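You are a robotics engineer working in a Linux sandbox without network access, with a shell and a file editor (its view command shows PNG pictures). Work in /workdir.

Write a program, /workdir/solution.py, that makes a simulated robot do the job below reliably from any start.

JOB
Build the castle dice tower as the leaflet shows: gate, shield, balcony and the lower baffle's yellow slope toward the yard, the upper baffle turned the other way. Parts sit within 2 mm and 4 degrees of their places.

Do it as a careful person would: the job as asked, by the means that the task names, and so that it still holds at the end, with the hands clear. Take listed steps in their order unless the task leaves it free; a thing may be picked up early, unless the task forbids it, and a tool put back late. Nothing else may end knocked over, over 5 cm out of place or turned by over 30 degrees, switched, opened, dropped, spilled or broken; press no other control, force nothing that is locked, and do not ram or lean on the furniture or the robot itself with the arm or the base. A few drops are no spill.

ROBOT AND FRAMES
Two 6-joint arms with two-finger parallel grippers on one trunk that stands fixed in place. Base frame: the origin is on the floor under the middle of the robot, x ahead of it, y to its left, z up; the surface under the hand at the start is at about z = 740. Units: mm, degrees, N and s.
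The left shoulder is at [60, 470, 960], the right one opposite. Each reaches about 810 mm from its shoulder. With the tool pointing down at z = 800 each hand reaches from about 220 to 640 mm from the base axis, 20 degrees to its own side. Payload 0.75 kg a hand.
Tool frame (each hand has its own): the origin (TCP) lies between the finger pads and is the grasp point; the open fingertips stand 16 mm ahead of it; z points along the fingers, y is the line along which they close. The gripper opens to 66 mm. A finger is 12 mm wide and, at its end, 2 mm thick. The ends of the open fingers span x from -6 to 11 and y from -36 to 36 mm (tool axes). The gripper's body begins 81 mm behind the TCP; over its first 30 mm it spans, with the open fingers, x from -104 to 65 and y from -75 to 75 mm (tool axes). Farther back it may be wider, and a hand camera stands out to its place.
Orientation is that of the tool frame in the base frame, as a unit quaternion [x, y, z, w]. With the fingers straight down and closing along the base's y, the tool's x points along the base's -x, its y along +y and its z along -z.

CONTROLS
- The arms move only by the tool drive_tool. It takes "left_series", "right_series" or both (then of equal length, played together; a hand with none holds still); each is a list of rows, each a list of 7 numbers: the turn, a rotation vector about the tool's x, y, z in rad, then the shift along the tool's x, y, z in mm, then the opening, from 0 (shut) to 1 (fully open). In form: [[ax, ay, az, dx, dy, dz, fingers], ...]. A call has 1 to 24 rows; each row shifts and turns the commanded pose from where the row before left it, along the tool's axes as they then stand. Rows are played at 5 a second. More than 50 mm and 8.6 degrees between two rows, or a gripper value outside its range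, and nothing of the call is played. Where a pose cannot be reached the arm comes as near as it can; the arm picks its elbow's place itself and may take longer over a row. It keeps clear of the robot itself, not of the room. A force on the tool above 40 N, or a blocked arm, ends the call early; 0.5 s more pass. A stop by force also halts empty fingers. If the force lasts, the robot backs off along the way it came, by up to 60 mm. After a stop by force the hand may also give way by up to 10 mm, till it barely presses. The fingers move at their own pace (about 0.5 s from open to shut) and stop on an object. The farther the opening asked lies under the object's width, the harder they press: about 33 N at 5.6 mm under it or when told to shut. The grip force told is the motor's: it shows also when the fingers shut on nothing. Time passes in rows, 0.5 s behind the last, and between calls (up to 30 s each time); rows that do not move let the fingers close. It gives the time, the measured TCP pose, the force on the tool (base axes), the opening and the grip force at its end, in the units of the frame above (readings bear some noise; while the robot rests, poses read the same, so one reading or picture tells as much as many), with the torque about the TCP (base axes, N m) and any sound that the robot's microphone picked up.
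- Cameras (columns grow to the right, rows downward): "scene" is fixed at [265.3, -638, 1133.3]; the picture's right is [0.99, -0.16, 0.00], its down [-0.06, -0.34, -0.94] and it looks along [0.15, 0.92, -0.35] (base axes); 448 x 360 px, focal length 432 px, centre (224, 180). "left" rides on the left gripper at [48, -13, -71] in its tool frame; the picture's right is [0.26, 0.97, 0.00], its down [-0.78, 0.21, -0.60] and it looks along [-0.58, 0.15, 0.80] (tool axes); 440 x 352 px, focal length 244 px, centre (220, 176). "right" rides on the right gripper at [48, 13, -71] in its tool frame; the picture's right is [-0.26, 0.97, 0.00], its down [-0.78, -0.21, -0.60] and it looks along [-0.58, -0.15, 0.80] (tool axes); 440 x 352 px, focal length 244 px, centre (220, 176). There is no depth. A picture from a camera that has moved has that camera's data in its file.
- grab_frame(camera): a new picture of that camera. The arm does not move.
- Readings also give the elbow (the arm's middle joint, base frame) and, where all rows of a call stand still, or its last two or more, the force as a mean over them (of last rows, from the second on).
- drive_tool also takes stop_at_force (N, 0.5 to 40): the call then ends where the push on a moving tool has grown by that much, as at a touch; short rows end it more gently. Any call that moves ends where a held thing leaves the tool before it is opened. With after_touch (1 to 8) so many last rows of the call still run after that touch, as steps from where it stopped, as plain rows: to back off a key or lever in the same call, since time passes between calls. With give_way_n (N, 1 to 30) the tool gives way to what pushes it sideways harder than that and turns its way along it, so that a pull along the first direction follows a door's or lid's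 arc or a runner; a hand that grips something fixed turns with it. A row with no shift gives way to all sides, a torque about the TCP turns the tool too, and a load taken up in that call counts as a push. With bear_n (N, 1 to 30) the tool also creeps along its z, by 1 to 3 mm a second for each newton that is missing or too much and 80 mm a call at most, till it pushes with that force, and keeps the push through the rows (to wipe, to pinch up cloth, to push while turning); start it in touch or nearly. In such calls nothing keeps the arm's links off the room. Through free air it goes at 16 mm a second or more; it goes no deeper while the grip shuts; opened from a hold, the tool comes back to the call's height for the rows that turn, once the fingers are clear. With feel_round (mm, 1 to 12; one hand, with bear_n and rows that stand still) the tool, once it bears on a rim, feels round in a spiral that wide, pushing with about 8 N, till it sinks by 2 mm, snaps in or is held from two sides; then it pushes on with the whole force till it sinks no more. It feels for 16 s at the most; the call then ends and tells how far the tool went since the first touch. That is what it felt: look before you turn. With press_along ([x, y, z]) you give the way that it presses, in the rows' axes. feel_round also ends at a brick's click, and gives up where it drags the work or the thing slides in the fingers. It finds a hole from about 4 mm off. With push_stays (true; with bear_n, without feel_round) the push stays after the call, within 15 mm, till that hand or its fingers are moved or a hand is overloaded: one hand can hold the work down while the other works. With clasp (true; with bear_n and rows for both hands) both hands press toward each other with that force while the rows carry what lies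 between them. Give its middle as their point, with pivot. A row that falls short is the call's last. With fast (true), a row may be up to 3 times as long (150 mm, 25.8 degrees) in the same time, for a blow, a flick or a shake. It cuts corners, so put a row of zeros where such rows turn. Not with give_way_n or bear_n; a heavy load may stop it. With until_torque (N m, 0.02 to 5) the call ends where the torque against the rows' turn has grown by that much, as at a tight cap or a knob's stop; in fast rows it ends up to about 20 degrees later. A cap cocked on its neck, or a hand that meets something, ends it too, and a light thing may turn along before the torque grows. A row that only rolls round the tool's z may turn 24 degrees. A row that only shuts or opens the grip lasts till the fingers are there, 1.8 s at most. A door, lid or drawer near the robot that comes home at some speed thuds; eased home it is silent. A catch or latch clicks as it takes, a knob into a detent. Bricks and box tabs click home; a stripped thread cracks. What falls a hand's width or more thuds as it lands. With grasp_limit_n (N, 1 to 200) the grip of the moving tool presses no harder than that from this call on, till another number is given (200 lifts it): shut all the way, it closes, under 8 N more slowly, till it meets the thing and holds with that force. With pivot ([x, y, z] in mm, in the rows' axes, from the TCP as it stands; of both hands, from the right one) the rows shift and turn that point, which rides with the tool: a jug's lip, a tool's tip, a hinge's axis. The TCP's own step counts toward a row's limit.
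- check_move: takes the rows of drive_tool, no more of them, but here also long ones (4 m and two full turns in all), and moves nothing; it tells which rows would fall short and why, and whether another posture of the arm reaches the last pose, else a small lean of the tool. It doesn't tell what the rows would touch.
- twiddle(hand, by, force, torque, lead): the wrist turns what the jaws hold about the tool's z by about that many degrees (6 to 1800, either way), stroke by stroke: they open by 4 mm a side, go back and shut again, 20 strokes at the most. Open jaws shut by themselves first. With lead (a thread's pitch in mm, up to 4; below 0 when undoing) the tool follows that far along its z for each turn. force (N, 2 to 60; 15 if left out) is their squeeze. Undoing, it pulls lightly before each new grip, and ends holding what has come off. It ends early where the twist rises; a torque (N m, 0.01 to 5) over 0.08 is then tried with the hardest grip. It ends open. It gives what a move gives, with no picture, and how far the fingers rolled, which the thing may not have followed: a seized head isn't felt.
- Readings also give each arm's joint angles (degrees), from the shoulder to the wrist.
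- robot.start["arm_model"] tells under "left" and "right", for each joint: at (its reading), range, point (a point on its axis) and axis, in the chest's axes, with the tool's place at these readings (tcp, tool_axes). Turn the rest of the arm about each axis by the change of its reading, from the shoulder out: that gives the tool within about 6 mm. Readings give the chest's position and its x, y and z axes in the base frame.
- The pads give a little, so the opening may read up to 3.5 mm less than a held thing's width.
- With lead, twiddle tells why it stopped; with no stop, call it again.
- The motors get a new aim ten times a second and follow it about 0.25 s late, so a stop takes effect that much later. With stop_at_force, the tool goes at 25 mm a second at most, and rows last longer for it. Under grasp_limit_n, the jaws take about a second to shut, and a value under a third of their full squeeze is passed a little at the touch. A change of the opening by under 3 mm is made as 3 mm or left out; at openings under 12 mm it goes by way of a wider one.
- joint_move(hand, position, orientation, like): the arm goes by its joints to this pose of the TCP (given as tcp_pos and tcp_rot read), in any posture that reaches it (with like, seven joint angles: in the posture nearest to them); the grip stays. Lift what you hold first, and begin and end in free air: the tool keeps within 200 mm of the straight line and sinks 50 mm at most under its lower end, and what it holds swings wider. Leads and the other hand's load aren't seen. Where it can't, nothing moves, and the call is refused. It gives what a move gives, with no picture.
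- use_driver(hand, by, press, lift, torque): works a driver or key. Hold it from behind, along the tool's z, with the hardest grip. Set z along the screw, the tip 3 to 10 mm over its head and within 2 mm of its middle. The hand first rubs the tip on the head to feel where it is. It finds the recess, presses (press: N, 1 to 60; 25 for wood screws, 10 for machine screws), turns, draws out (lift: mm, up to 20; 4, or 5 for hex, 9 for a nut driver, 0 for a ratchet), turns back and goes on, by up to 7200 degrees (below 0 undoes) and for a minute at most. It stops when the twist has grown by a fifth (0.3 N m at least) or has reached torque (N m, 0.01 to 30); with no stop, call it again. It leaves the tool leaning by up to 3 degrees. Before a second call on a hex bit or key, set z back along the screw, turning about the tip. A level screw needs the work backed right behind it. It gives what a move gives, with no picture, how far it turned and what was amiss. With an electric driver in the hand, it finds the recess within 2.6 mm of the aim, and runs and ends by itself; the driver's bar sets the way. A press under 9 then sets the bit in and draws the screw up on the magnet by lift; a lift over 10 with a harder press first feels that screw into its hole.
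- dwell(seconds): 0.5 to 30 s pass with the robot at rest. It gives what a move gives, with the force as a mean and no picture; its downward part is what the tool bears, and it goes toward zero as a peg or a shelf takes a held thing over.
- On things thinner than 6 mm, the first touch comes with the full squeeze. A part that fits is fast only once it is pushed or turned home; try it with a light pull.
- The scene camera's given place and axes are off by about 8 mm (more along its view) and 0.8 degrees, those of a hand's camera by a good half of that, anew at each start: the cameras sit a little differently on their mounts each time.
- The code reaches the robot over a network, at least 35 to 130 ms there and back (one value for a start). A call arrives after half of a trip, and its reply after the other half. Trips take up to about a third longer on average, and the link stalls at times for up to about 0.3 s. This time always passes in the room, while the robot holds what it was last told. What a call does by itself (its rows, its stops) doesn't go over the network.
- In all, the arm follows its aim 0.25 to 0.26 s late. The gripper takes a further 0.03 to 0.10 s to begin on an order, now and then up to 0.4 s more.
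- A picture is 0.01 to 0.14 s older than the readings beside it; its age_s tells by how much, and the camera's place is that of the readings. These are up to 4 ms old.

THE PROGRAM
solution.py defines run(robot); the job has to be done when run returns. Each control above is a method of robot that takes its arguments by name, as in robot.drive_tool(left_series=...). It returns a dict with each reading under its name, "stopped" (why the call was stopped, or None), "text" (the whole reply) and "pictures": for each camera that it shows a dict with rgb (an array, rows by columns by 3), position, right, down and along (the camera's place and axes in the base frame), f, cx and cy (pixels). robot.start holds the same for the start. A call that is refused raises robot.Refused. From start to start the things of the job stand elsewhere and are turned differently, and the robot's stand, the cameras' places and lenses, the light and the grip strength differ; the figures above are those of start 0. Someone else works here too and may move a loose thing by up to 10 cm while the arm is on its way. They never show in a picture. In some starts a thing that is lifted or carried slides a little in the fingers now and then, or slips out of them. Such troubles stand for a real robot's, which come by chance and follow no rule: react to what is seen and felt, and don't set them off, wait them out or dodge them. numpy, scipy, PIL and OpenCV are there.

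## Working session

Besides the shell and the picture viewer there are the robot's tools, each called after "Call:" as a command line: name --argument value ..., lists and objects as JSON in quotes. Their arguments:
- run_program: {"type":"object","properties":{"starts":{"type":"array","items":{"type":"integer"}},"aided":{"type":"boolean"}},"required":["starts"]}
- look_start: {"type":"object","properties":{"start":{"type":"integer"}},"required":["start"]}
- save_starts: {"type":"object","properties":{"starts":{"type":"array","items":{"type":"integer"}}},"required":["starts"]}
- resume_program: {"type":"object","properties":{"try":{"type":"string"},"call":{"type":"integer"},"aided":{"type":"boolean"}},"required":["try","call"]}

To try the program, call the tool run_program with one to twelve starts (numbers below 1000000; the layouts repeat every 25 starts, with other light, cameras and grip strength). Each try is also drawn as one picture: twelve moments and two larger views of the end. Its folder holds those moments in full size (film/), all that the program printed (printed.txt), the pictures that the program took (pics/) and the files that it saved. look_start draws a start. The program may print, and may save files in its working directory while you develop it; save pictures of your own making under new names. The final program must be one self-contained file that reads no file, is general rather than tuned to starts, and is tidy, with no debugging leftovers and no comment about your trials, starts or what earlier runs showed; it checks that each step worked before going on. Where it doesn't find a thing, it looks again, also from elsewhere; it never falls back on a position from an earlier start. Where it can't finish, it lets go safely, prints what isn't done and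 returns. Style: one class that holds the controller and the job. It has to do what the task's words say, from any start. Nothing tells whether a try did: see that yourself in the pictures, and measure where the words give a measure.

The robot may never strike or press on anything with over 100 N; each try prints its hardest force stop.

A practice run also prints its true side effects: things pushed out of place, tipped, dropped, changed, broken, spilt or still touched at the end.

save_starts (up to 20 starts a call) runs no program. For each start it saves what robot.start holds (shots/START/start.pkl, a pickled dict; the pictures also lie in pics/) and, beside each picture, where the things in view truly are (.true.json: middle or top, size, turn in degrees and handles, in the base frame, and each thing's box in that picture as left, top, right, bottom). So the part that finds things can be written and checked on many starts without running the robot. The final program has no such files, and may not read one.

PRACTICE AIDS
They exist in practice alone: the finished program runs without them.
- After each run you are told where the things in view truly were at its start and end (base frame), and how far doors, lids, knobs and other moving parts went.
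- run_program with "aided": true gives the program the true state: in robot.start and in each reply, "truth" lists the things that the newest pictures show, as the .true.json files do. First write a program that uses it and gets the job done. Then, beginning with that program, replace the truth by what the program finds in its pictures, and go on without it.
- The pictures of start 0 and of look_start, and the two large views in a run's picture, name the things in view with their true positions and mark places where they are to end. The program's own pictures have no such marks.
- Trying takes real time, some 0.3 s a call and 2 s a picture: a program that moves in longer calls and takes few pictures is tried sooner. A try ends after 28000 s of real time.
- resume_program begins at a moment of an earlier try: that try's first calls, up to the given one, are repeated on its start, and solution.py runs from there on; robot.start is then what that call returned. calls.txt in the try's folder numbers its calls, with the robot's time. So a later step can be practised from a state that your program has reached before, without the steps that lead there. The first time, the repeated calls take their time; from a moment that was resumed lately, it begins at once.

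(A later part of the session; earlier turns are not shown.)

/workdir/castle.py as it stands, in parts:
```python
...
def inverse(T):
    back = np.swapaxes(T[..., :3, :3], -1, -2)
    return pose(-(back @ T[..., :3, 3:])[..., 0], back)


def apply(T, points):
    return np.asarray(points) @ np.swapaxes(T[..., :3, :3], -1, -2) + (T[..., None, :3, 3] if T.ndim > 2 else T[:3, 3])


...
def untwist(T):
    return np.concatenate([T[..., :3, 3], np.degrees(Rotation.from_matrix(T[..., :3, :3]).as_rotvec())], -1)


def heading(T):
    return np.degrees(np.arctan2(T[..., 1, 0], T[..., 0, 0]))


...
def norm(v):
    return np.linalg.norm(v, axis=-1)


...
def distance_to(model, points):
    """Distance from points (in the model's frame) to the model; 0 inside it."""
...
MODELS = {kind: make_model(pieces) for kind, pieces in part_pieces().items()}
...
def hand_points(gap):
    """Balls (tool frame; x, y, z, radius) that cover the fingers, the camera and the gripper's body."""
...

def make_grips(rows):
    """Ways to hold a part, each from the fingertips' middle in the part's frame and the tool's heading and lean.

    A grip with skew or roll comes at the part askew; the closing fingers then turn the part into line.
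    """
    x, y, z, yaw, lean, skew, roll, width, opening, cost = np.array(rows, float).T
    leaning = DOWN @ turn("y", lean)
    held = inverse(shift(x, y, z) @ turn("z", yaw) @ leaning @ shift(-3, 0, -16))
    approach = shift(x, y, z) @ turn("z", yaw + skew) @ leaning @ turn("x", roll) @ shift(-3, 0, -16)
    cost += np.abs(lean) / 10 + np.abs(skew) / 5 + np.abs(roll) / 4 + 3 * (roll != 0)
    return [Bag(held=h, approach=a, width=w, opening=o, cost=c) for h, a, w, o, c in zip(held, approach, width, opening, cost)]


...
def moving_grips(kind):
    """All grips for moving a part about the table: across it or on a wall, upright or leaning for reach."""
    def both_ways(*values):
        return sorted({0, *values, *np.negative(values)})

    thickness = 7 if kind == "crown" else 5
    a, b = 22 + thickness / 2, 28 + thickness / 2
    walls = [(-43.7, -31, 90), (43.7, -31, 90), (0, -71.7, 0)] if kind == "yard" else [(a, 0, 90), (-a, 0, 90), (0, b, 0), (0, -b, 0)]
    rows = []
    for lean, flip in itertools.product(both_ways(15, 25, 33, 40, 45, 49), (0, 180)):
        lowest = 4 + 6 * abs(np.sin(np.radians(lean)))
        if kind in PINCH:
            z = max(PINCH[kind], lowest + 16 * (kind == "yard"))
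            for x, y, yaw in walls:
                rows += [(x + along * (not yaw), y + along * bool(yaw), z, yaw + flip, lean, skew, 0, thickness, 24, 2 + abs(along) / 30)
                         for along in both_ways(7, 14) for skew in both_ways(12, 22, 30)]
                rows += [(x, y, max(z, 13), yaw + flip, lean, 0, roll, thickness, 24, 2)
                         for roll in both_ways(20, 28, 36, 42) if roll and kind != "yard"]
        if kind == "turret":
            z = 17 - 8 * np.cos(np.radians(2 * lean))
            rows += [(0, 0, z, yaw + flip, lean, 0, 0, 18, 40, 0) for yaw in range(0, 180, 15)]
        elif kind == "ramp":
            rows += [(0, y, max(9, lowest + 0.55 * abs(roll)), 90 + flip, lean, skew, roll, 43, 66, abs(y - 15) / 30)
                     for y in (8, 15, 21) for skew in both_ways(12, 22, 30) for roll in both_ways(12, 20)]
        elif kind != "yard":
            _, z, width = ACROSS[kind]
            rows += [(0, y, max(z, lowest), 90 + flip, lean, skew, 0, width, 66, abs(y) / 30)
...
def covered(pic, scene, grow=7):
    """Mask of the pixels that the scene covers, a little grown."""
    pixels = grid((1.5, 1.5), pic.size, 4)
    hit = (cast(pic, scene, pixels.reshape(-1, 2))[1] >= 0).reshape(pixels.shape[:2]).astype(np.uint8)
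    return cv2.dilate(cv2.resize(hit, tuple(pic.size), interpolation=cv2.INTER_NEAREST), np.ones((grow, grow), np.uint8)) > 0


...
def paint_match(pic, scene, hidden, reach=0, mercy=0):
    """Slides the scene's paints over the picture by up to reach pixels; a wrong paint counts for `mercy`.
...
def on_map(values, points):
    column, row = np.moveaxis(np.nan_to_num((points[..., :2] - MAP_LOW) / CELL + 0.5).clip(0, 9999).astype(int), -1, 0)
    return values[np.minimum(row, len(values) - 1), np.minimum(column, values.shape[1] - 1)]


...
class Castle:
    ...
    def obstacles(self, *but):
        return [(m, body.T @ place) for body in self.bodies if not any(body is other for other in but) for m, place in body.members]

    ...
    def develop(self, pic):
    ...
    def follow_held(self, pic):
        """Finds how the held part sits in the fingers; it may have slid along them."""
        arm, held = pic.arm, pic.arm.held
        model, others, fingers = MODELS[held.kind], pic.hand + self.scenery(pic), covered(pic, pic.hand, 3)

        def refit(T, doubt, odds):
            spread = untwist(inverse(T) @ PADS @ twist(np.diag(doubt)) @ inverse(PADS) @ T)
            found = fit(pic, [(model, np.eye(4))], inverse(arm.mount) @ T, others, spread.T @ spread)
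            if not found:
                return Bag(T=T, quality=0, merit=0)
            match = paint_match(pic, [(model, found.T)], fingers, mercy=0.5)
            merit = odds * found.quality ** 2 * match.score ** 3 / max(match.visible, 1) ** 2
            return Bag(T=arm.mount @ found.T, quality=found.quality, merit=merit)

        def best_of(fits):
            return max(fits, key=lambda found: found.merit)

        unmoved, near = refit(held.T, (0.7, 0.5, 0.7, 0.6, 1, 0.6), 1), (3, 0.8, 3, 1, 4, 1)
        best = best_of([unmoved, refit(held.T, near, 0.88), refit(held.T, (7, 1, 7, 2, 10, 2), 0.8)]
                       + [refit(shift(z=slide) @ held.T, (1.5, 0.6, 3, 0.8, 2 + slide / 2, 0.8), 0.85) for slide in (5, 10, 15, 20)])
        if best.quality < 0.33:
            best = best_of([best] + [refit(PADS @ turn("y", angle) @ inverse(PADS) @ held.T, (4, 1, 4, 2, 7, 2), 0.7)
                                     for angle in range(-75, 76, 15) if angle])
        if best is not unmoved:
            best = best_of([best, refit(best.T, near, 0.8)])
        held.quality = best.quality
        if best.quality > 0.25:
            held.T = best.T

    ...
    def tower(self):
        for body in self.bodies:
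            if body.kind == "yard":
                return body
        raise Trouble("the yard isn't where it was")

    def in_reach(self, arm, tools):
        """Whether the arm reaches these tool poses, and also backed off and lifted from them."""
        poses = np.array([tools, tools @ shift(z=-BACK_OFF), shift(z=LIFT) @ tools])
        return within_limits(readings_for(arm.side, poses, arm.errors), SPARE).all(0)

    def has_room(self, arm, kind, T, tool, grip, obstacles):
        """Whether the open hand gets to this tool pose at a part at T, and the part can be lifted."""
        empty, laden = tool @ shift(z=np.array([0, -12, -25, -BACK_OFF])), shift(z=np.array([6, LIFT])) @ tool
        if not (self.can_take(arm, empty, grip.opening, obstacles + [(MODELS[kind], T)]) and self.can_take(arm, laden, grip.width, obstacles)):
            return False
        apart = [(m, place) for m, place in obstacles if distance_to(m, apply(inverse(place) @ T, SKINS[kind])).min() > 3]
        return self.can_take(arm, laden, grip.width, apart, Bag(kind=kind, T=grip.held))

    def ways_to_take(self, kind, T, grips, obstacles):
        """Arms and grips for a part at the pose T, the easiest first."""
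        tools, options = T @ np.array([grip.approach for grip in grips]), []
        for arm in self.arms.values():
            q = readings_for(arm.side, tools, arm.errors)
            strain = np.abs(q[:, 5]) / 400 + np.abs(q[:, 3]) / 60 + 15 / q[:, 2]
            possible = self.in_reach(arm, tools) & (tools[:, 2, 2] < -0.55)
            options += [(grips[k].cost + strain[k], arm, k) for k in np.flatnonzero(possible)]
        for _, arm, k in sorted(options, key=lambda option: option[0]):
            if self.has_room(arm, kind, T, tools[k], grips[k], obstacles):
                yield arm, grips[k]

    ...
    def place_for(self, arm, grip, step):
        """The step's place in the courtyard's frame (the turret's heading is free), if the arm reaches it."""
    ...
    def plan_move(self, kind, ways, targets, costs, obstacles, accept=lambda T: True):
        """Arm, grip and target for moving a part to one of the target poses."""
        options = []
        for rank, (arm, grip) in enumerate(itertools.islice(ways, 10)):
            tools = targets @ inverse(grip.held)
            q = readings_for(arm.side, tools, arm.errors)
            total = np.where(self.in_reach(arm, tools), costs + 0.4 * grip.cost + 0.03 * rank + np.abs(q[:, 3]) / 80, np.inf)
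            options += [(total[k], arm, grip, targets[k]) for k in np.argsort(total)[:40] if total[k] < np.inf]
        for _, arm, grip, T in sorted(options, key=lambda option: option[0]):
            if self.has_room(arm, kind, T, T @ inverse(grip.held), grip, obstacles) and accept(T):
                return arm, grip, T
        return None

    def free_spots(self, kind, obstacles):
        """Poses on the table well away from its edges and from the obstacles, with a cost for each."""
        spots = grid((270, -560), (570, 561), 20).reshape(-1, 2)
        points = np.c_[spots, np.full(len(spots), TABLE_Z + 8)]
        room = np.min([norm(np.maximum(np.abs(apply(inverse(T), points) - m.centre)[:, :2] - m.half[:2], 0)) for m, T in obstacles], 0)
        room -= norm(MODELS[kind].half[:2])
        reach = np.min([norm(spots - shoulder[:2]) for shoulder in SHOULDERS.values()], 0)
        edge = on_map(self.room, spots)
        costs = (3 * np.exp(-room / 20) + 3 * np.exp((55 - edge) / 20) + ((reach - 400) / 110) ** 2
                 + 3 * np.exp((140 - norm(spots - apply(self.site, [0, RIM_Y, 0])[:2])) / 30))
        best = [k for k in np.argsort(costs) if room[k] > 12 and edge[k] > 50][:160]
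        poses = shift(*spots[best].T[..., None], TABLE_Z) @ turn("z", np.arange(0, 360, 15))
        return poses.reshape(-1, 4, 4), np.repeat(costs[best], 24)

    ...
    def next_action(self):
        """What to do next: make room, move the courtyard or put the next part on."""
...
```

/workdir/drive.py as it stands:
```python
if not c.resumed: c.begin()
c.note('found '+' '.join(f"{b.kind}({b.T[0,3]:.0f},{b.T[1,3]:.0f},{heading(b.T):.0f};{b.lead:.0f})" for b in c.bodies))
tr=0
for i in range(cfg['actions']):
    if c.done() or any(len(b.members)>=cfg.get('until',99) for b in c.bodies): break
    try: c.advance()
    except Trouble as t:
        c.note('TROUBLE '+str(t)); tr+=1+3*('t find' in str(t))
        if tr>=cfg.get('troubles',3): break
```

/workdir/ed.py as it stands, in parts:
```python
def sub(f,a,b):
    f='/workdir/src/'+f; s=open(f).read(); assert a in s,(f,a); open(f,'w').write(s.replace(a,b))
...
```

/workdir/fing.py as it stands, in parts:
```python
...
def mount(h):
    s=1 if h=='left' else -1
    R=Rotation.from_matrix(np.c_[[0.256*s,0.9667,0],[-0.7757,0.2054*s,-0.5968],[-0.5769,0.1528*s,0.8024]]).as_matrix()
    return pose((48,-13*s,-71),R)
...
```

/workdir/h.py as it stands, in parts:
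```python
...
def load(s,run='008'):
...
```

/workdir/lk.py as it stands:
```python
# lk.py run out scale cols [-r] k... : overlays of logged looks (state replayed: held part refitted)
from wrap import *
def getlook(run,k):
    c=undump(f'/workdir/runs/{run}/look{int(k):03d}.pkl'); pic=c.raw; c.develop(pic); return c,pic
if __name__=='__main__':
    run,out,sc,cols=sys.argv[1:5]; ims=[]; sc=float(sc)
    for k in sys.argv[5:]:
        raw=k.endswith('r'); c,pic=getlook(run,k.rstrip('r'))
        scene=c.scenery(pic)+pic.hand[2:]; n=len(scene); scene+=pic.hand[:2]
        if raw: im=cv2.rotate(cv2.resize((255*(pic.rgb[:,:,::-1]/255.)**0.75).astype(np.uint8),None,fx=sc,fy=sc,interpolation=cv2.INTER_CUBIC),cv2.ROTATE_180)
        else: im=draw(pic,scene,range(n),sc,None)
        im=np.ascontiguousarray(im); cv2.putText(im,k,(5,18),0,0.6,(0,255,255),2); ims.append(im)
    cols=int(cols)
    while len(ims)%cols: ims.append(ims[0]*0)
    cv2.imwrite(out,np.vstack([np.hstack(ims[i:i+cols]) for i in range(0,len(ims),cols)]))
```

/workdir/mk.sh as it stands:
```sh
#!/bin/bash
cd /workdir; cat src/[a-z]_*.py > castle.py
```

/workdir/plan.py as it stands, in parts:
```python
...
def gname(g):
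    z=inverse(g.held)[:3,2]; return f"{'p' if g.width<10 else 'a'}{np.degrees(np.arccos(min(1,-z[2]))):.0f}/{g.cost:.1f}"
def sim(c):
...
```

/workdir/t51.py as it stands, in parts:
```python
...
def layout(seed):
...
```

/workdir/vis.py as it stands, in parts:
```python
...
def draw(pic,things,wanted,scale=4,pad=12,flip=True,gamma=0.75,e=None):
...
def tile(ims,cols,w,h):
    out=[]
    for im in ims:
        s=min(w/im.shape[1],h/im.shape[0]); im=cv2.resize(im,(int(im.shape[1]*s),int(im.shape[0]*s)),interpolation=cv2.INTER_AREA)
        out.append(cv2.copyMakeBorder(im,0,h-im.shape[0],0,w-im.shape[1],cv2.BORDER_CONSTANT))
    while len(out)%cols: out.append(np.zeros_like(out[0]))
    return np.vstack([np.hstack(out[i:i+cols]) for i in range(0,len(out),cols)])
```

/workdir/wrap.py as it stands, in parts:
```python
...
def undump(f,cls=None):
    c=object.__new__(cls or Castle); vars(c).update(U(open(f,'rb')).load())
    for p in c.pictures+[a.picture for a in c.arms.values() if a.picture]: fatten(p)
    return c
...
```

View /workdir/tmp/o.png

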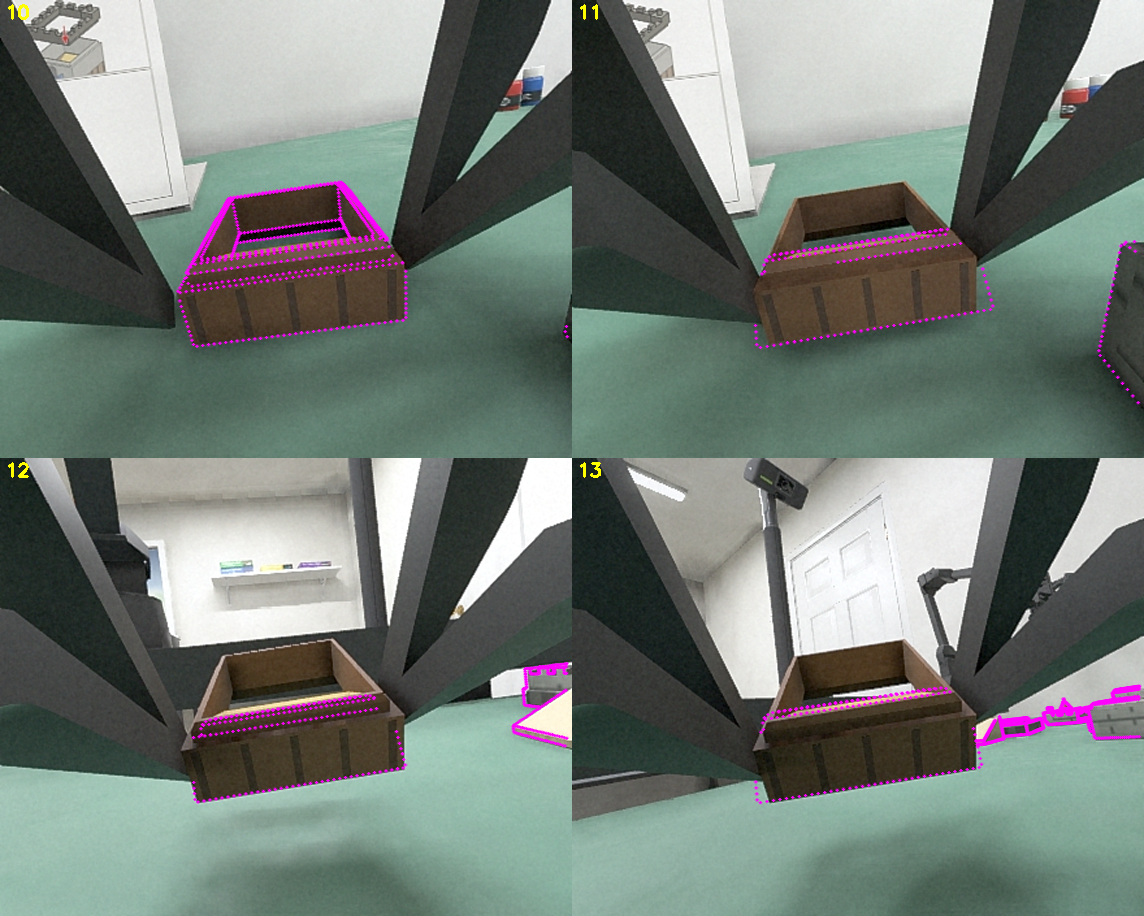

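```bash
cd /workdir && cat t35.py; cat > t53.py <<'E'
from wrap import *
run,k=sys.argv[1],int(sys.argv[2])
c=undump(f'runs/{run}/look{k:03d}.pkl'); pic=c.raw; arm=pic.arm; T0=arm.held.T
ims=[]; f0=C.fit
def f(pic,mem,T,others,cov):
    r=f0(pic,mem,T,others,cov)
    if r:
        m=paint_match(pic,[(mem[0][0],r.T)],covered(pic,pic.hand,3),mercy=0.5)
        print(untwist(inverse(PADS)@arm.mount@T@inverse(T0)@PADS),'>',untwist(inverse(PADS)@arm.mount@r.T@inverse(T0)@PADS),'q %.2f len %d score %d vis %d'%(r.quality,r.length,m.score,m.visible))
        ims.append(draw(pic,[(mem[0][0],r.T)]+pic.hand,[0],2,40))
    return r
C.fit=f
c.develop(pic)
cv2.imwrite('tmp/o.png',tile(ims[:8],4))
E
python t53.py 035_start82 11
```

```text
# follow_held under synthetic slides
from wrap import *
from lk import getlook
import re
rng=np.random.default_rng(1); cases=[]
for f in sorted(glob.glob('runs/02[79]_start*/log.txt')):
    for l in open(f):
        m=re.search(r'\] look(\d+) held ([\d.]+)',l)
        if m and float(m[2])>0.3: cases.append((f.split('/')[1],int(m[1])))
cases=[cases[i] for i in rng.permutation(len(cases))[:300]][int(sys.argv[1])::2]; res={}; t1=0
for run,k in cases:
    c,pic=getlook(run,k); h=pic.arm.held; T=h.T; q0=h.quality; pic.hand=pic.hand[:2]
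    z=rng.uniform(0,18); a=rng.normal(0,0.5*z); h.T=shift(3+rng.normal(0,0.1*z),0,12-z)@turn('y',a)@shift(-3,0,-12)@T
    t0=time.time(); c.follow_held(pic); t1+=time.time()-t0; e=untwist(inverse(T)@h.T); ok=norm(e[:3])<1.5 and norm(e[3:5])<2.5
    res.setdefault(h.kind,[]).append(ok)
    if not ok and len(sys.argv)>2: print(run,k,h.kind,'z%.0f a%.0f'%(z,a),'%.2f>%.2f'%(q0,h.quality),e.round(1))
print({k:f'{sum(v)}/{len(v)}' for k,v in sorted(res.items())},'%.2fs'%(t1/len(cases)))
[-0.  0.  0. -0. -0. -0.] > [-0.57 -0.06 -0.15 -0.87 -0.61  0.88] q 0.26 len 1740 score 12072 vis 14534
[-0.  0.  0. -0. -0. -0.] > [-1.55 -0.77  0.65 -0.4  -0.38  2.33] q 0.26 len 1754 score 12482 vis 14182
[-0.  0.  0. -0. -0. -0.] > [-1.16 -0.25  0.27  2.2  -0.4   4.89] q 0.31 len 1718 score 12948 vis 14291
[-0.  0.  5. -0. -0. -0.] > [-0.97 -0.19 -0.04  0.02 -0.4   2.75] q 0.28 len 1727 score 12620 vis 14469
[ 0.  0. 10. -0. -0. -0.] > [-1.06 -0.94  1.4  -0.14 -1.38  2.9 ] q 0.29 len 1754 score 12494 vis 14184
[-0.  0. 15. -0. -0. -0.] > [-5.33  0.45 14.03 -0.61 -9.08  1.49] q 0.17 len 2138 score 10014 vis 12507
[-0.  0. 20. -0. -0. -0.] > [ -6.68  -0.2   17.91  -0.44 -10.98   1.67] q 0.19 len 2251 score 9566 vis 11854
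[ -0.  -0.   0.  -0. -75.  -0.] > [  3.44  -0.03  -3.1    0.62 -81.52   2.01] q 0.14 len 2440 score 8817 vis 28094
[ -0.   0.   0.   0. -60.  -0.] > [  4.94   0.44   4.03   1.88 -56.94   1.45] q 0.12 len 2504 score 4725 vis 21373
[ -0.   0.   0.  -0. -45.  -0.] > [ -6.71   0.64  -3.66   1.81 -36.46   3.93] q 0.17 len 2518 score 7359 vis 18373
[ -0.   0.   0.   0. -30.   0.] > [ -5.33   0.45  -5.19  -0.02 -36.14   2.13] q 0.15 len 2565 score 7723 vis 18931
[ -0.   0.  -0.   0. -15.  -0.] > [-1.49 -1.42  1.94 -0.78 -1.41  3.  ] q 0.29 len 1753 score 12497 vis 13997
[ 0.  0.  0.  0. 15. -0.] > [-0.79  0.21  7.67 -1.14 21.7   3.76] q 0.41 len 950 score 9285 vis 9960
[-0.  0.  0. -0. 30. -0.] > [ 4.1   0.28  0.37 -0.07 37.11  6.31] q 0.51 len 594 score 9516 vis 10638
[-0.  0.  0.  0. 45. -0.] > [ 4.28  0.16  0.21  0.06 37.63  6.47] q 0.50 len 594 score 9496 vis 10724
[-0.  0.  0.  0. 60. -0.] > [ 1.47  0.14  5.85 -3.21 54.54  2.35] q 0.17 len 1617 score 6337 vis 13275
[-0. -0.  0.  0. 75. -0.] > [ 3.17  0.    2.91 -3.5  82.11  3.1 ] q 0.14 len 2079 score -2578 vis 21381
[ 4.1   0.28  0.37 -0.07 37.11  6.31] > [ 4.25  0.13  0.22  0.38 37.47  6.85] q 0.51 len 593 score 9482 vis 10696Traceback (most recent call last):
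  File "/workdir/t53.py", line 14, in <module>
    cv2.imwrite('tmp/o.png',tile(ims[:8],4))
                            ~~~~^^^^^^^^^^^
TypeError: tile() missing 2 required positional arguments: 'w' and 'h'
```

View /workdir/tmp/o.png

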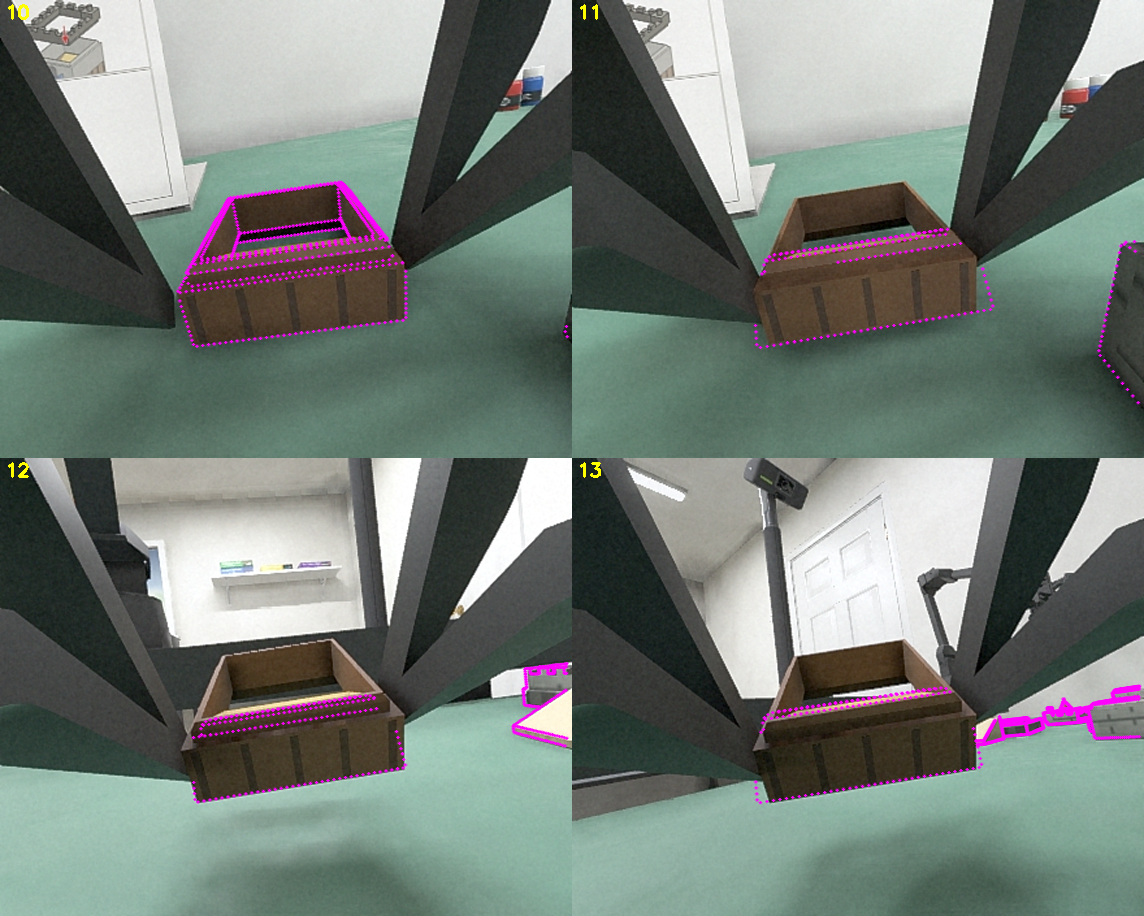

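```bash
cd /workdir && cat > t54.py <<'E'
import sys; a=sys.argv[1:]; sys.argv=['x','none']
from t51 import *
for seed in map(int,a):
    c=layout(seed); out=sim(c); print(seed,' '.join(out))
    for b in c.bodies:
        r=min(norm(b.T[:2,3]-S[:2]) for S in SHOULDERS.values())
        n0=len(list(itertools.islice(c.ways_to_take(b.kind,b.T,MOVING_GRIPS[b.kind],[]),20)))
        n1=len(list(itertools.islice(c.ways_to_take(b.kind,b.T,MOVING_GRIPS[b.kind],c.obstacles(b)),20)))
        nr=sum(c.in_reach(arm,b.T@np.array([g.approach for g in MOVING_GRIPS[b.kind]])).sum() for arm in c.arms.values())
        print('   ',b.kind,b.T[:2,3].round(),round(heading(b.T)),'reach %.0f head %.0f room %.0f'%(r,on_map(c.headroom,b.T[:3,3]),on_map(c.room,b.T[:3,3])),nr,n0,n1)
E
python t54.py 23 28 80 89 107 116; awk '{print $3}' tmp/t51a.txt | sort -n | uniq -c | tr '\n' ' '
```

```text
23 TROUBLE found no way to get at the yard
    yard [366. 347.] 41 reach 330 head 299 room 120 1967 20 20
    ramp [577. 563.] 73 reach 525 head 213 room 213 1184 20 20
    gate [458. 230.] 23 reach 464 head 203 room 203 3232 20 20
    baffle [520. 451.] -135 reach 461 head 187 room 187 3212 20 20
    shield [621.  12.] -124 reach 725 head 102 room 102 153 7 4
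    baffle [487. 545.] -98 reach 434 head 280 room 198 3139 20 20
    balcony [539. 342.] -71 reach 496 head 123 room 123 2856 20 20
    crown [502.  74.] 47 reach 593 head 200 room 200 1994 20 20
    turret [408. 492.] -170 reach 349 head 299 room 133 231 20 20
28 ramp:ra0/0.0>410,-260,60 baff:la0/0.0>450,520,0 SLIDE12:lp15/3.5>315,-21,50(sw38) +raR +gaL +baL +shR balc:la0/0.0>490,380,-30 TROUBLE found no way to get at the baffle
    yard [315. -21.] 50 reach 516 head 385 room 132 2627 20 20
    baffle [735. 381.] -36 reach 681 head 194 room 194 438 20 20
    balcony [490. 380.] -30 reach 439 head 280 room 224 3412 20 20
    crown [316. 369.] -125 reach 276 head 412 room 54 3059 20 20
    turret [ 530. -142.] -49 reach 573 head 180 room 180 148 20 20
80 SLIDE12:lp0/2.0>284,32,-170(sw-24) gate:la15/1.8>450,340,75 +raR +gaL +baL12 +shL balc:ra15/1.5>470,-400,105 TROUBLE found no way to get at the baffle
    yard [284.  32.] -170 reach 492 head 480 room 85 2682 20 20
    baffle [ 671. -108.] -141 reach 710 head 95 room 95 210 15 15
    balcony [ 470. -400.] 105 reach 416 head 299 room 235 3198 20 20
    crown [ 396. -255.] 59 reach 399 head 384 room 180 3692 20 20
    turret [494. 182.] -171 reach 521 head 265 room 258 177 20 20
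89 crow:la0/0.0>450,560,-30 TROUBLE found no way to get at the yard
    yard [535. 235.] 7 reach 530 head 225 room 225 1515 20 20
    ramp [520. 467.] -80 reach 460 head 322 room 261 1132 20 20
    gate [581.  68.] 64 reach 658 head 146 room 146 1059 20 20
    baffle [376. 479.] 54 reach 316 head 446 room 116 3400 20 20
    shield [403. 362.] 118 reach 360 head 380 room 160 3687 20 20
    baffle [429. 126.] 107 reach 505 head 305 room 247 3202 20 20
    balcony [527. -62.] -33 reach 620 head 171 room 171 1667 20 20
    crown [450. 560.] -30 reach 400 head 435 room 176 3650 20 20
    turret [697. 489.] 157 reach 638 head 245 room 245 76 20 20
107 turr:la0/0.0>470,440,-15 TROUBLE found no way to get at the yard
    yard [471. 327.] -95 reach 435 head 190 room 190 1822 20 20
    ramp [496.  50.] 150 reach 605 head 211 room 211 1489 20 20
    gate [365. 146.] 15 reach 445 head 315 room 189 3958 20 20
    baffle [512. 159.] -100 reach 549 head 167 room 167 2256 20 20
    shield [693. 582.] 39 reach 643 head 129 room 129 955 20 20
    baffle [373. 442.] -179 reach 314 head 308 room 110 3438 20 20
    balcony [367. 592.] 67 reach 330 head 395 room 79 3576 20 20
    crown [502. 540.] 65 reach 448 head 267 room 214 3247 20 20
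    turret [470. 440.] -15 reach 411 head 221 room 203 239 20 20
116 crow:la0/0.0>450,300,-135 TROUBLE found no way to get at the yard
    yard [598.  67.] -18 reach 672 head 161 room 161 283 20 20
    ramp [ 524. -101.] -179 reach 592 head 240 room 240 1129 20 20
    gate [ 408. -190.] -17 reach 447 head 360 room 212 3440 20 20
    baffle [ 720. -293.] 100 reach 683 head 98 room 98 605 20 20
    shield [314. 200.] -122 reach 371 head 445 room 88 3578 20 20
    baffle [253. -87.] -47 reach 429 head 510 room 60 4952 20 20
    balcony [ 472. -300.] -28 reach 445 head 318 room 246 3413 20 20
    crown [450. 300.] -135 reach 425 head 328 room 187 3234 20 20
    turret [268.  87.] 73 reach 436 head 490 room 70 330 20 20
      1 1       3 2       1 8       3 9      15 10      31 11      41 12      15 13      10 14 
```

```bash
cd /workdir && cat > t55.py <<'E'
import sys; a=sys.argv[1:]; sys.argv=['x','none']
from t51 import *
for seed in map(int,a):
    c=layout(seed); out=sim(c); print(seed,' '.join(out))
    ps=c.plan_slide
    def p():
        s=ps(); print('  slide',s and (s.arm.side,len(s.tools),s.poses[-1][:2,3],heading(s.poses[-1]))); return s
    c.plan_slide=p
    pm=c.plan_move
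    def m(kind,ways,targets,costs,obst,accept):
        ways=list(itertools.islice(ways,10)); n=[0]
        def acc(T): n[0]+=1; return accept(T)
        r=pm(kind,ways,targets,costs,obst,acc); print('  move',kind,[(a.side[0],gname(g)) for a,g in ways],len(targets)//24,n,bool(r)); return r
    c.plan_move=m
    try: c.next_action()
    except Trouble as t: print(t)
    if len(c.tower.members)>1:
        for step in range(8): print(step,[(a.side[0],gname(g)) for a in c.arms.values() for g in FITTING_GRIPS[STEPS[step][0]] if c.place_for(a,g,step) is not None][:8])
E
python t55.py 23 28 80 89 107 116
```

```text
23 TROUBLE found no way to get at the yard
  slide ('left', 12, array([314.67, -20.7 ]), np.float64(49.999999999999986))
  move gate [('l', 'a0/0.0'), ('l', 'a0/0.0'), ('l', 'a0/0.3'), ('l', 'a0/0.3'), ('l', 'a0/0.6'), ('l', 'a0/0.6'), ('l', 'a0/0.3'), ('l', 'a0/0.3'), ('l', 'a0/0.6'), ('l', 'a0/0.6')] 160 [0] False
found no way to get at the yard
28 ramp:ra0/0.0>410,-260,60 baff:la0/0.0>450,520,0 SLIDE12:lp15/3.5>315,-21,50(sw38) +raR +gaL +baL +shR balc:la0/0.0>490,380,-30 TROUBLE found no way to get at the baffle
  move baffle [('l', 'p40/8.6'), ('l', 'p33/9.7'), ('l', 'p15/11.5'), ('l', 'p15/11.5'), ('l', 'p0/12.0'), ('l', 'p0/12.0'), ('l', 'p25/12.5'), ('l', 'p25/12.5'), ('l', 'p15/13.5'), ('l', 'p15/13.5')] 160 [0] False
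found no way to get at the baffle
0 [('l', 'a0/0.0'), ('l', 'a0/0.0'), ('l', 'a12/1.2'), ('l', 'a12/1.2'), ('l', 'a12/1.2'), ('r', 'a0/0.0'), ('r', 'a0/0.0'), ('r', 'a12/1.2')]
1 [('l', 'a0/0.0'), ('l', 'a0/0.0'), ('l', 'a12/1.2'), ('l', 'a12/1.2'), ('l', 'a12/1.2'), ('l', 'a12/1.2'), ('r', 'a0/0.0'), ('r', 'a0/0.0')]
2 [('l', 'a0/0.0'), ('l', 'a0/0.0'), ('l', 'a12/1.2'), ('l', 'a12/1.2'), ('l', 'a12/1.2'), ('l', 'a12/1.2'), ('r', 'a0/0.0'), ('r', 'a0/0.0')]
3 [('l', 'a0/0.0'), ('l', 'a0/0.0'), ('l', 'a12/1.2'), ('l', 'a12/1.2'), ('l', 'a12/1.2'), ('l', 'a12/1.2'), ('r', 'a0/0.0'), ('r', 'a0/0.0')]
4 [('l', 'a0/0.0'), ('l', 'a0/0.0'), ('l', 'a12/1.2'), ('l', 'a12/1.2'), ('r', 'a0/0.0'), ('r', 'a0/0.0'), ('r', 'a12/1.2'), ('r', 'a12/1.2')]
5 [('l', 'a0/0.0'), ('l', 'a0/0.0'), ('l', 'a12/1.2'), ('l', 'a12/1.2'), ('r', 'a0/0.0'), ('r', 'a0/0.0'), ('r', 'a12/1.2'), ('r', 'a12/1.2')]
6 [('l', 'a0/0.0'), ('l', 'a0/0.0'), ('l', 'a12/1.2'), ('l', 'a12/1.2'), ('r', 'a0/0.0'), ('r', 'a0/0.0'), ('r', 'a12/1.2'), ('r', 'a12/1.2')]
7 [('l', 'a0/0.0'), ('l', 'a0/0.0'), ('l', 'a0/0.0'), ('l', 'a0/0.0'), ('l', 'a0/0.0'), ('l', 'a0/0.0'), ('l', 'a0/0.0'), ('l', 'a0/0.0')]
80 SLIDE12:lp0/2.0>284,32,-170(sw-24) gate:la15/1.8>450,340,75 +raR +gaL +baL12 +shL balc:ra15/1.5>470,-400,105 TROUBLE found no way to get at the baffle
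  move baffle [('r', 'p0/12.0'), ('r', 'p0/12.0'), ('r', 'p15/13.5'), ('r', 'p15/13.5'), ('r', 'p0/14.0'), ('r', 'p0/14.0'), ('r', 'p25/14.5'), ('r', 'p25/14.5'), ('r', 'p15/15.5'), ('r', 'p15/15.5')] 160 [0] False
found no way to get at the baffle
0 [('l', 'a0/0.0'), ('l', 'a0/0.0'), ('l', 'a12/1.2'), ('l', 'a12/1.2'), ('r', 'a0/0.0'), ('r', 'a0/0.0'), ('r', 'a12/1.2'), ('r', 'a12/1.2')]
1 [('l', 'a0/0.0'), ('l', 'a0/0.0'), ('l', 'a12/1.2'), ('l', 'a12/1.2'), ('l', 'a12/1.2'), ('l', 'a12/1.2'), ('r', 'a0/0.0'), ('r', 'a0/0.0')]
2 [('l', 'a0/0.0'), ('l', 'a0/0.0'), ('l', 'a12/1.2'), ('l', 'a12/1.2'), ('l', 'a12/1.2'), ('r', 'a0/0.0'), ('r', 'a0/0.0'), ('r', 'a12/1.2')]
3 [('l', 'a0/0.0'), ('l', 'a0/0.0'), ('l', 'a12/1.2'), ('l', 'a12/1.2'), ('r', 'a0/0.0'), ('r', 'a0/0.0'), ('r', 'a12/1.2'), ('r', 'a12/1.2')]
4 [('l', 'a0/0.0'), ('l', 'a0/0.0'), ('l', 'a12/1.2'), ('l', 'a12/1.2'), ('r', 'a0/0.0'), ('r', 'a0/0.0'), ('r', 'a12/1.2'), ('r', 'a12/1.2')]
5 [('l', 'a0/0.0'), ('l', 'a0/0.0'), ('l', 'a12/1.2'), ('l', 'a12/1.2'), ('r', 'a0/0.0'), ('r', 'a0/0.0'), ('r', 'a12/1.2'), ('r', 'a12/1.2')]
6 [('l', 'a0/0.0'), ('l', 'a0/0.0'), ('l', 'a12/1.2'), ('l', 'a12/1.2'), ('r', 'a0/0.0'), ('r', 'a0/0.0'), ('r', 'a12/1.2'), ('r', 'a12/1.2')]
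7 [('l', 'a0/0.0'), ('l', 'a0/0.0'), ('l', 'a0/0.0'), ('l', 'a0/0.0'), ('l', 'a0/0.0'), ('l', 'a0/0.0'), ('l', 'a0/0.0'), ('l', 'a0/0.0')]
89 crow:la0/0.0>450,560,-30 TROUBLE found no way to get at the yard
  slide ('left', 12, array([290. , -32.2]), np.float64(3.552713678800501e-15))
  move baffle [('l', 'a0/0.0'), ('l', 'a0/0.0'), ('l', 'a0/0.3'), ('l', 'a0/0.3'), ('l', 'a0/0.3'), ('l', 'a0/0.3'), ('l', 'a0/0.6'), ('l', 'a0/0.6'), ('l', 'a0/0.6'), ('l', 'a0/0.6')] 160 [0] False
found no way to get at the yard
107 turr:la0/0.0>470,440,-15 TROUBLE found no way to get at the yard
  slide ('left', 12, array([320.26, -11.01]), np.float64(70.00000000000003))
  move gate [('l', 'a0/0.0'), ('l', 'a0/0.0'), ('l', 'a0/0.3'), ('l', 'a0/0.3'), ('l', 'a0/0.6'), ('l', 'a0/0.6'), ('l', 'a0/0.3'), ('l', 'a0/0.3'), ('l', 'a0/0.6'), ('l', 'a0/0.6')] 160 [0] False
found no way to get at the yard
116 crow:la0/0.0>450,300,-135 TROUBLE found no way to get at the yard
  slide ('right', 12, array([334.67, -20.7 ]), np.float64(49.999999999999986))
  move gate [('r', 'a0/0.0'), ('r', 'a0/0.0'), ('r', 'a0/0.3'), ('r', 'a0/0.3'), ('r', 'a0/0.6'), ('r', 'a0/0.6'), ('r', 'a0/0.3'), ('r', 'a0/0.3'), ('r', 'a0/0.6'), ('r', 'a0/0.6')] 160 [400] False
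found no way to get at the yard
```

```bash
cd /workdir && cp -r src tmp/src_ctx7 && cat ed.py && cat > e1.py <<'E'
from ed import *
sub(K,'''                rows += [(x + along * (not yaw), y + along * bool(yaw), z, yaw + flip, lean, skew, 0, thickness, 24, 2 + abs(along) / 30)
                         for along in both_ways(7, 14) for skew in both_ways(12, 22, 30)]
                rows += [(x, y, max(z, 13), yaw + flip, lean, 0, roll, thickness, 24, 2)
                         for roll in both_ways(20, 28, 36, 42) if roll and kind != "yard"]
''','''                rows += [(x + along * (not yaw), y + along * bool(yaw), max(z, 13 * bool(roll)), yaw + flip, lean, skew, roll,
                          thickness, 24, 2 + abs(along) / 30) for along, skew, roll in pinches]
''')
sub(K,'''    rows = []
    for lean, flip in''','''    pinches, rows = list(itertools.product(both_ways(7, 14), both_ways(12, 22, 30), [0])), []
    if kind != "yard":
        pinches += [(along, 0, roll) for along in both_ways(8) for roll in both_ways(20, 28, 36, 42) if roll]
    for lean, flip in''')
sub(K,'''def make_grips(rows):''','''def can_open(kind, grip):
    """Whether the opened fingers stand clear of the part that they held."""
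    balls = hand_points(grip.opening)
    return (distance_to(MODELS[kind], apply(inverse(grip.held), balls[:, :3])) > balls[:, 3]).all()


def make_grips(rows):''')
sub(G,'''            if self.has_room(arm, kind, T, tools[k], grips[k], obstacles):''','''            if can_open(kind, grips[k]) and self.has_room(arm, kind, T, tools[k], grips[k], obstacles):''')
sub(G,'''            options += [(total[k], arm, grip, targets[k]) for k in np.argsort(total)[:40] if total[k] < np.inf]''',
'''            order = np.argsort(total)[:np.isfinite(total).sum()]
            options += [(total[k], arm, grip, targets[k]) for k in [*order[:40], *order[40 + rank::19]]]''')
sub(G,'''        best = [k for k in np.argsort(costs) if room[k] > 12 and edge[k] > 50][:160]
''','''        order = np.array([k for k in np.argsort(costs) if room[k] > 12 and edge[k] > 50], int)
        best = np.r_[order[spots[order, 1] > 0][:120], order[spots[order, 1] <= 0][:120]]
''')
E
python e1.py && ./mk.sh && for s in 23 28 80 89 107 116; do python t51.py $s $((s+1)); done
```

```text
def sub(f,a,b):
    f='/workdir/src/'+f; s=open(f).read(); assert a in s,(f,a); open(f,'w').write(s.replace(a,b))
def cut(f,a,b,new):
    f='/workdir/src/'+f; s=open(f).read(); i=s.index(a); j=s.index(b,i) if b else len(s); open(f,'w').write(s[:i]+new+s[j:])
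D,E,M,G,K,B='d_vis.py','e_est.py','f_move.py','g_job.py','c_kin.py','b_shapes.py'
23 OK 11 5s gate:la0/0.0>510,220,-15 SLIDE12:lp0/2.0>315,-21,50(sw9) shie:la40/4.6>370,240,15 +raL +gaL +baL +shL +baL +baL +crL12 +tuL
28 OK 12 7s ramp:ra0/0.0>410,-260,60 baff:la0/0.0>450,520,0 SLIDE12:lp15/3.5>315,-21,50(sw38) baff:lp15/11.8>550,460,-90 +raR +gaL +baL +shR +baL +baL +crL +tuR
80 OK 11 3s SLIDE12:lp0/2.0>284,32,-170(sw-24) gate:la15/1.8>450,340,75 baff:rp0/12.3>470,-420,15 +raR +gaL +baL12 +shL +baR +baR12 +crR +tuL
89 OK 12 6s crow:la0/0.0>330,260,-90 baff:la0/0.0>450,560,-30 SLIDE12:lp0/2.0>290,-32,0(sw-7) gate:la15/1.8>470,240,60 +raL +gaL +baL +shL +baL +baR12 +crL +tuL12
107 OK 13 7s turr:la0/0.0>470,440,-15 gate:la0/0.0>550,440,15 SLIDE12:lp0/2.0>320,-11,70(sw165) ramp:ra25/2.5>410,-260,-60 shie:lp15/3.5>450,300,-15 +raR +gaL +baL +shL +baL +baL +crL +tuL
116 OK 13 7s gate:ra0/0.0>350,-240,-90 crow:la0/0.0>450,300,-135 SLIDE12:rp45/6.5>335,-21,50(sw68) turr:la0/0.0>410,220,-105 baff:ra25/2.8>470,-480,-120 +raR +gaR +baR12 +shL +baR +baR +crL +tuL
```

```bash
cd /workdir && (python t35.py 0 > tmp/a0.txt & python t35.py 1 > tmp/a1.txt; wait; cat tmp/a0.txt tmp/a1.txt) && cat > e2.py <<'E'
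from ed import *
sub(M,'''            merit = odds * found.quality ** 2 * match.score ** 3 / max(match.visible, 1) ** 2''',
'''            merit = odds * found.quality ** 2 * np.sqrt(found.length) * match.score ** 3 / max(match.visible, 1) ** 2''')
sub(M,'''        best = best_of([unmoved, refit(held.T, near, 0.88), refit(held.T, (7, 1, 7, 2, 10, 2), 0.8)]
''','''        best = best_of([unmoved, refit(held.T, near, 0.88), refit(held.T, (7, 1, 7, 2, 10, 2), 0.8),
                        refit(held.T, (2, 1.5, 2, 4, 3, 6), 0.75)]
''')
E
python e2.py && ./mk.sh && sed -i 's/tile(ims\[:8\],4)/tile(ims[:8],4,400,330)/' t53.py && python t53.py 035_start82 11 && (python t35.py 0 > tmp/a0.txt & python t35.py 1 > tmp/a1.txt; wait; cat tmp/a0.txt tmp/a1.txt)
```

```text
{'baffle': '31/31', 'balcony': '19/19', 'crown': '16/17', 'gate': '16/16', 'ramp': '23/23', 'shield': '22/22', 'turret': '22/22'} 0.53s
{'baffle': '32/32', 'balcony': '20/20', 'crown': '16/17', 'gate': '22/22', 'ramp': '20/20', 'shield': '16/16', 'turret': '22/23'} 0.54s
[-0.  0.  0. -0. -0. -0.] > [-0.57 -0.06 -0.15 -0.87 -0.61  0.88] q 0.26 len 1740 score 12072 vis 14534
[-0.  0.  0. -0. -0. -0.] > [-1.55 -0.77  0.65 -0.4  -0.38  2.33] q 0.26 len 1754 score 12482 vis 14182
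[-0.  0.  0. -0. -0. -0.] > [-1.16 -0.25  0.27  2.2  -0.4   4.89] q 0.31 len 1718 score 12948 vis 14291
[-0.  0.  0. -0. -0. -0.] > [-1.14 -0.26  0.72  4.81 -0.7   7.11] q 0.44 len 1782 score 13272 vis 14189
[-0.  0.  5. -0. -0. -0.] > [-0.97 -0.19 -0.04  0.02 -0.4   2.75] q 0.28 len 1727 score 12620 vis 14469
[ 0.  0. 10. -0. -0. -0.] > [-1.06 -0.94  1.4  -0.14 -1.38  2.9 ] q 0.29 len 1754 score 12494 vis 14184
[-0.  0. 15. -0. -0. -0.] > [-5.33  0.45 14.03 -0.61 -9.08  1.49] q 0.17 len 2138 score 10014 vis 12507
[-0.  0. 20. -0. -0. -0.] > [ -6.68  -0.2   17.91  -0.44 -10.98   1.67] q 0.19 len 2251 score 9566 vis 11854
[-1.14 -0.26  0.72  4.81 -0.7   7.11] > [-1.14 -0.24  0.58  4.8  -0.56  7.14] q 0.43 len 1770 score 13260 vis 14166
{'baffle': '31/31', 'balcony': '19/19', 'crown': '16/17', 'gate': '16/16', 'ramp': '23/23', 'shield': '22/22', 'turret': '21/22'} 0.61s
{'baffle': '32/32', 'balcony': '20/20', 'crown': '16/17', 'gate': '22/22', 'ramp': '20/20', 'shield': '16/16', 'turret': '22/23'} 0.62s
```

View /workdir/tmp/o.png

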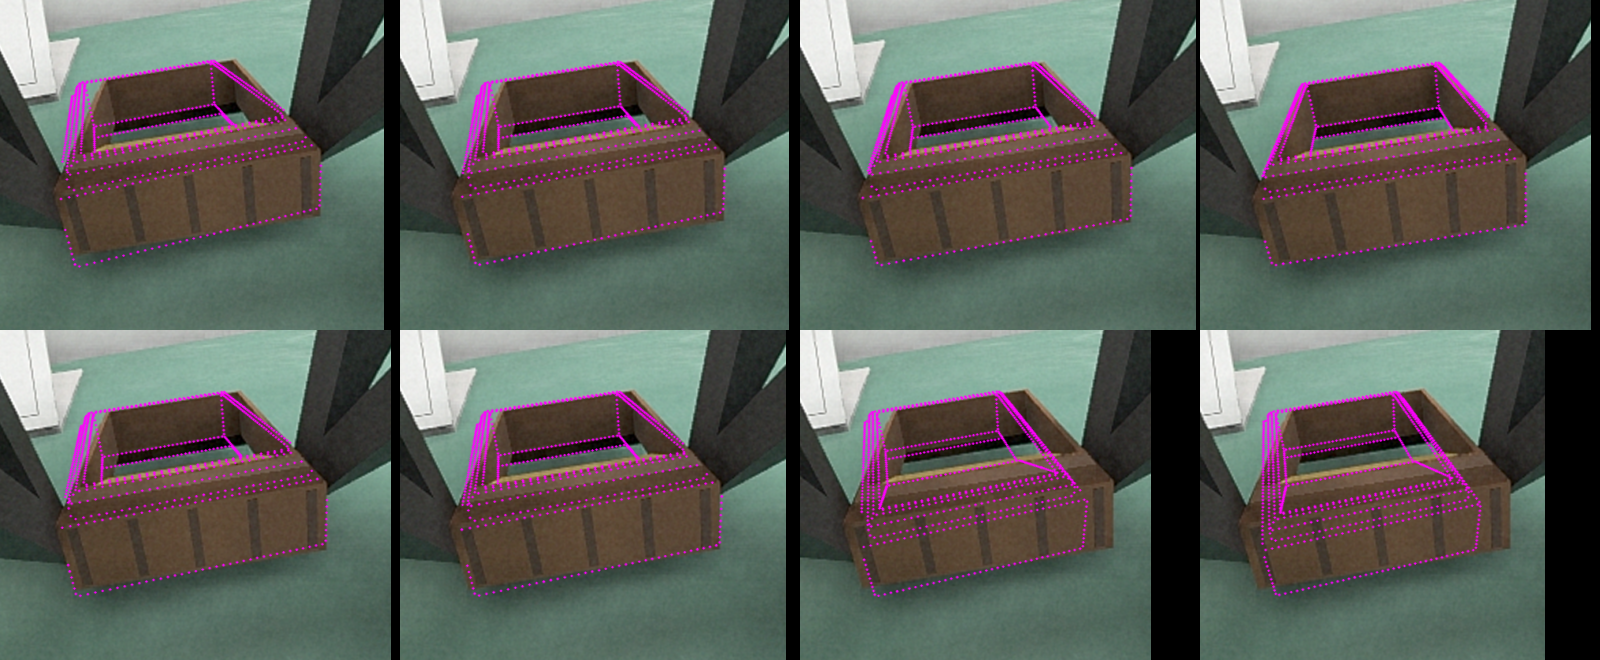

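```bash
cd /workdir && python - <<'E'
import pickle
st=pickle.load(open('shots/0/start.pkl','rb'))
m=st['arm_model']['left']
print(m if not isinstance(m,dict) else {k:(v if k!='joints' else [j['range'] for j in v]) for k,v in m.items()})
E
grep -h "TROUBLE" runs/0[23]*/log.txt | sed 's/.*TROUBLE //; s/left\|right/X/; s/the [a-z]* \(is\|does\|slipped\)/the P \1/' | cut -c1-60 | sort | uniq -c | sort -rn | head -30
```

```text
{'at': [31.36, 7.23, 0.0, 81.49, -0.03, 91.93, 31.24], 'range': [[-175.0, 175.0], [-104.0, 70.0], [0.0, 0.0], [2.0, 178.0], [-175.0, 175.0], [-105.0, 126.0], [-175.0, 175.0]], 'point': [[60.0, 470.0, -48.1], [60.0, 470.0, 0.0], [60.0, 470.0, 0.0], [142.7, 419.6, 290.1], [313.5, 315.6, 294.6], [398.8, 263.5, 296.8], [397.8, 264.2, 192.1]], 'axis': [[0.0, 0.0, -1.0], [0.5203, 0.854, 0.0], [0.0, 0.0, 0.0], [0.5203, 0.854, 0.0], [-0.8537, 0.5202, -0.0223], [0.5203, 0.854, 0.0005], [0.0095, -0.0064, 0.9999]], 'slides': [False, False, False, False, False, False, False], 'tcp': [397.0, 264.8, 97.1], 'tool_axes': [[-1.0, 0.0011, 0.0087], [0.0011, 1.0, 0.0064], [-0.0087, 0.0064, -0.9999]]}
     56 the P slipped out of the X hand
     31 the P isn't where it was
     26 can't find the turret
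     10 the X arm can't follow a straight line here
      9 can't find the balcony and the turret
      8 the P doesn't sit X
      7 no room to put the yard down
      7 can't find the ramp
      6 can't find the yard
      4 the P doesn't go in
      3 the X arm was stopped: stopped in row 4 (left hand): the for
      2 no proper grip on the turret
      2 can't find the baffle
      1 the X arm was stopped: stopped in row 6 (left hand): the for
      1 the X arm was stopped: stopped in row 5 (left hand): the for
      1 the X arm was stopped: stopped in row 2 (left hand): the for
      1 the X arm was stopped: stopped in row 12 (left hand): the fo
```

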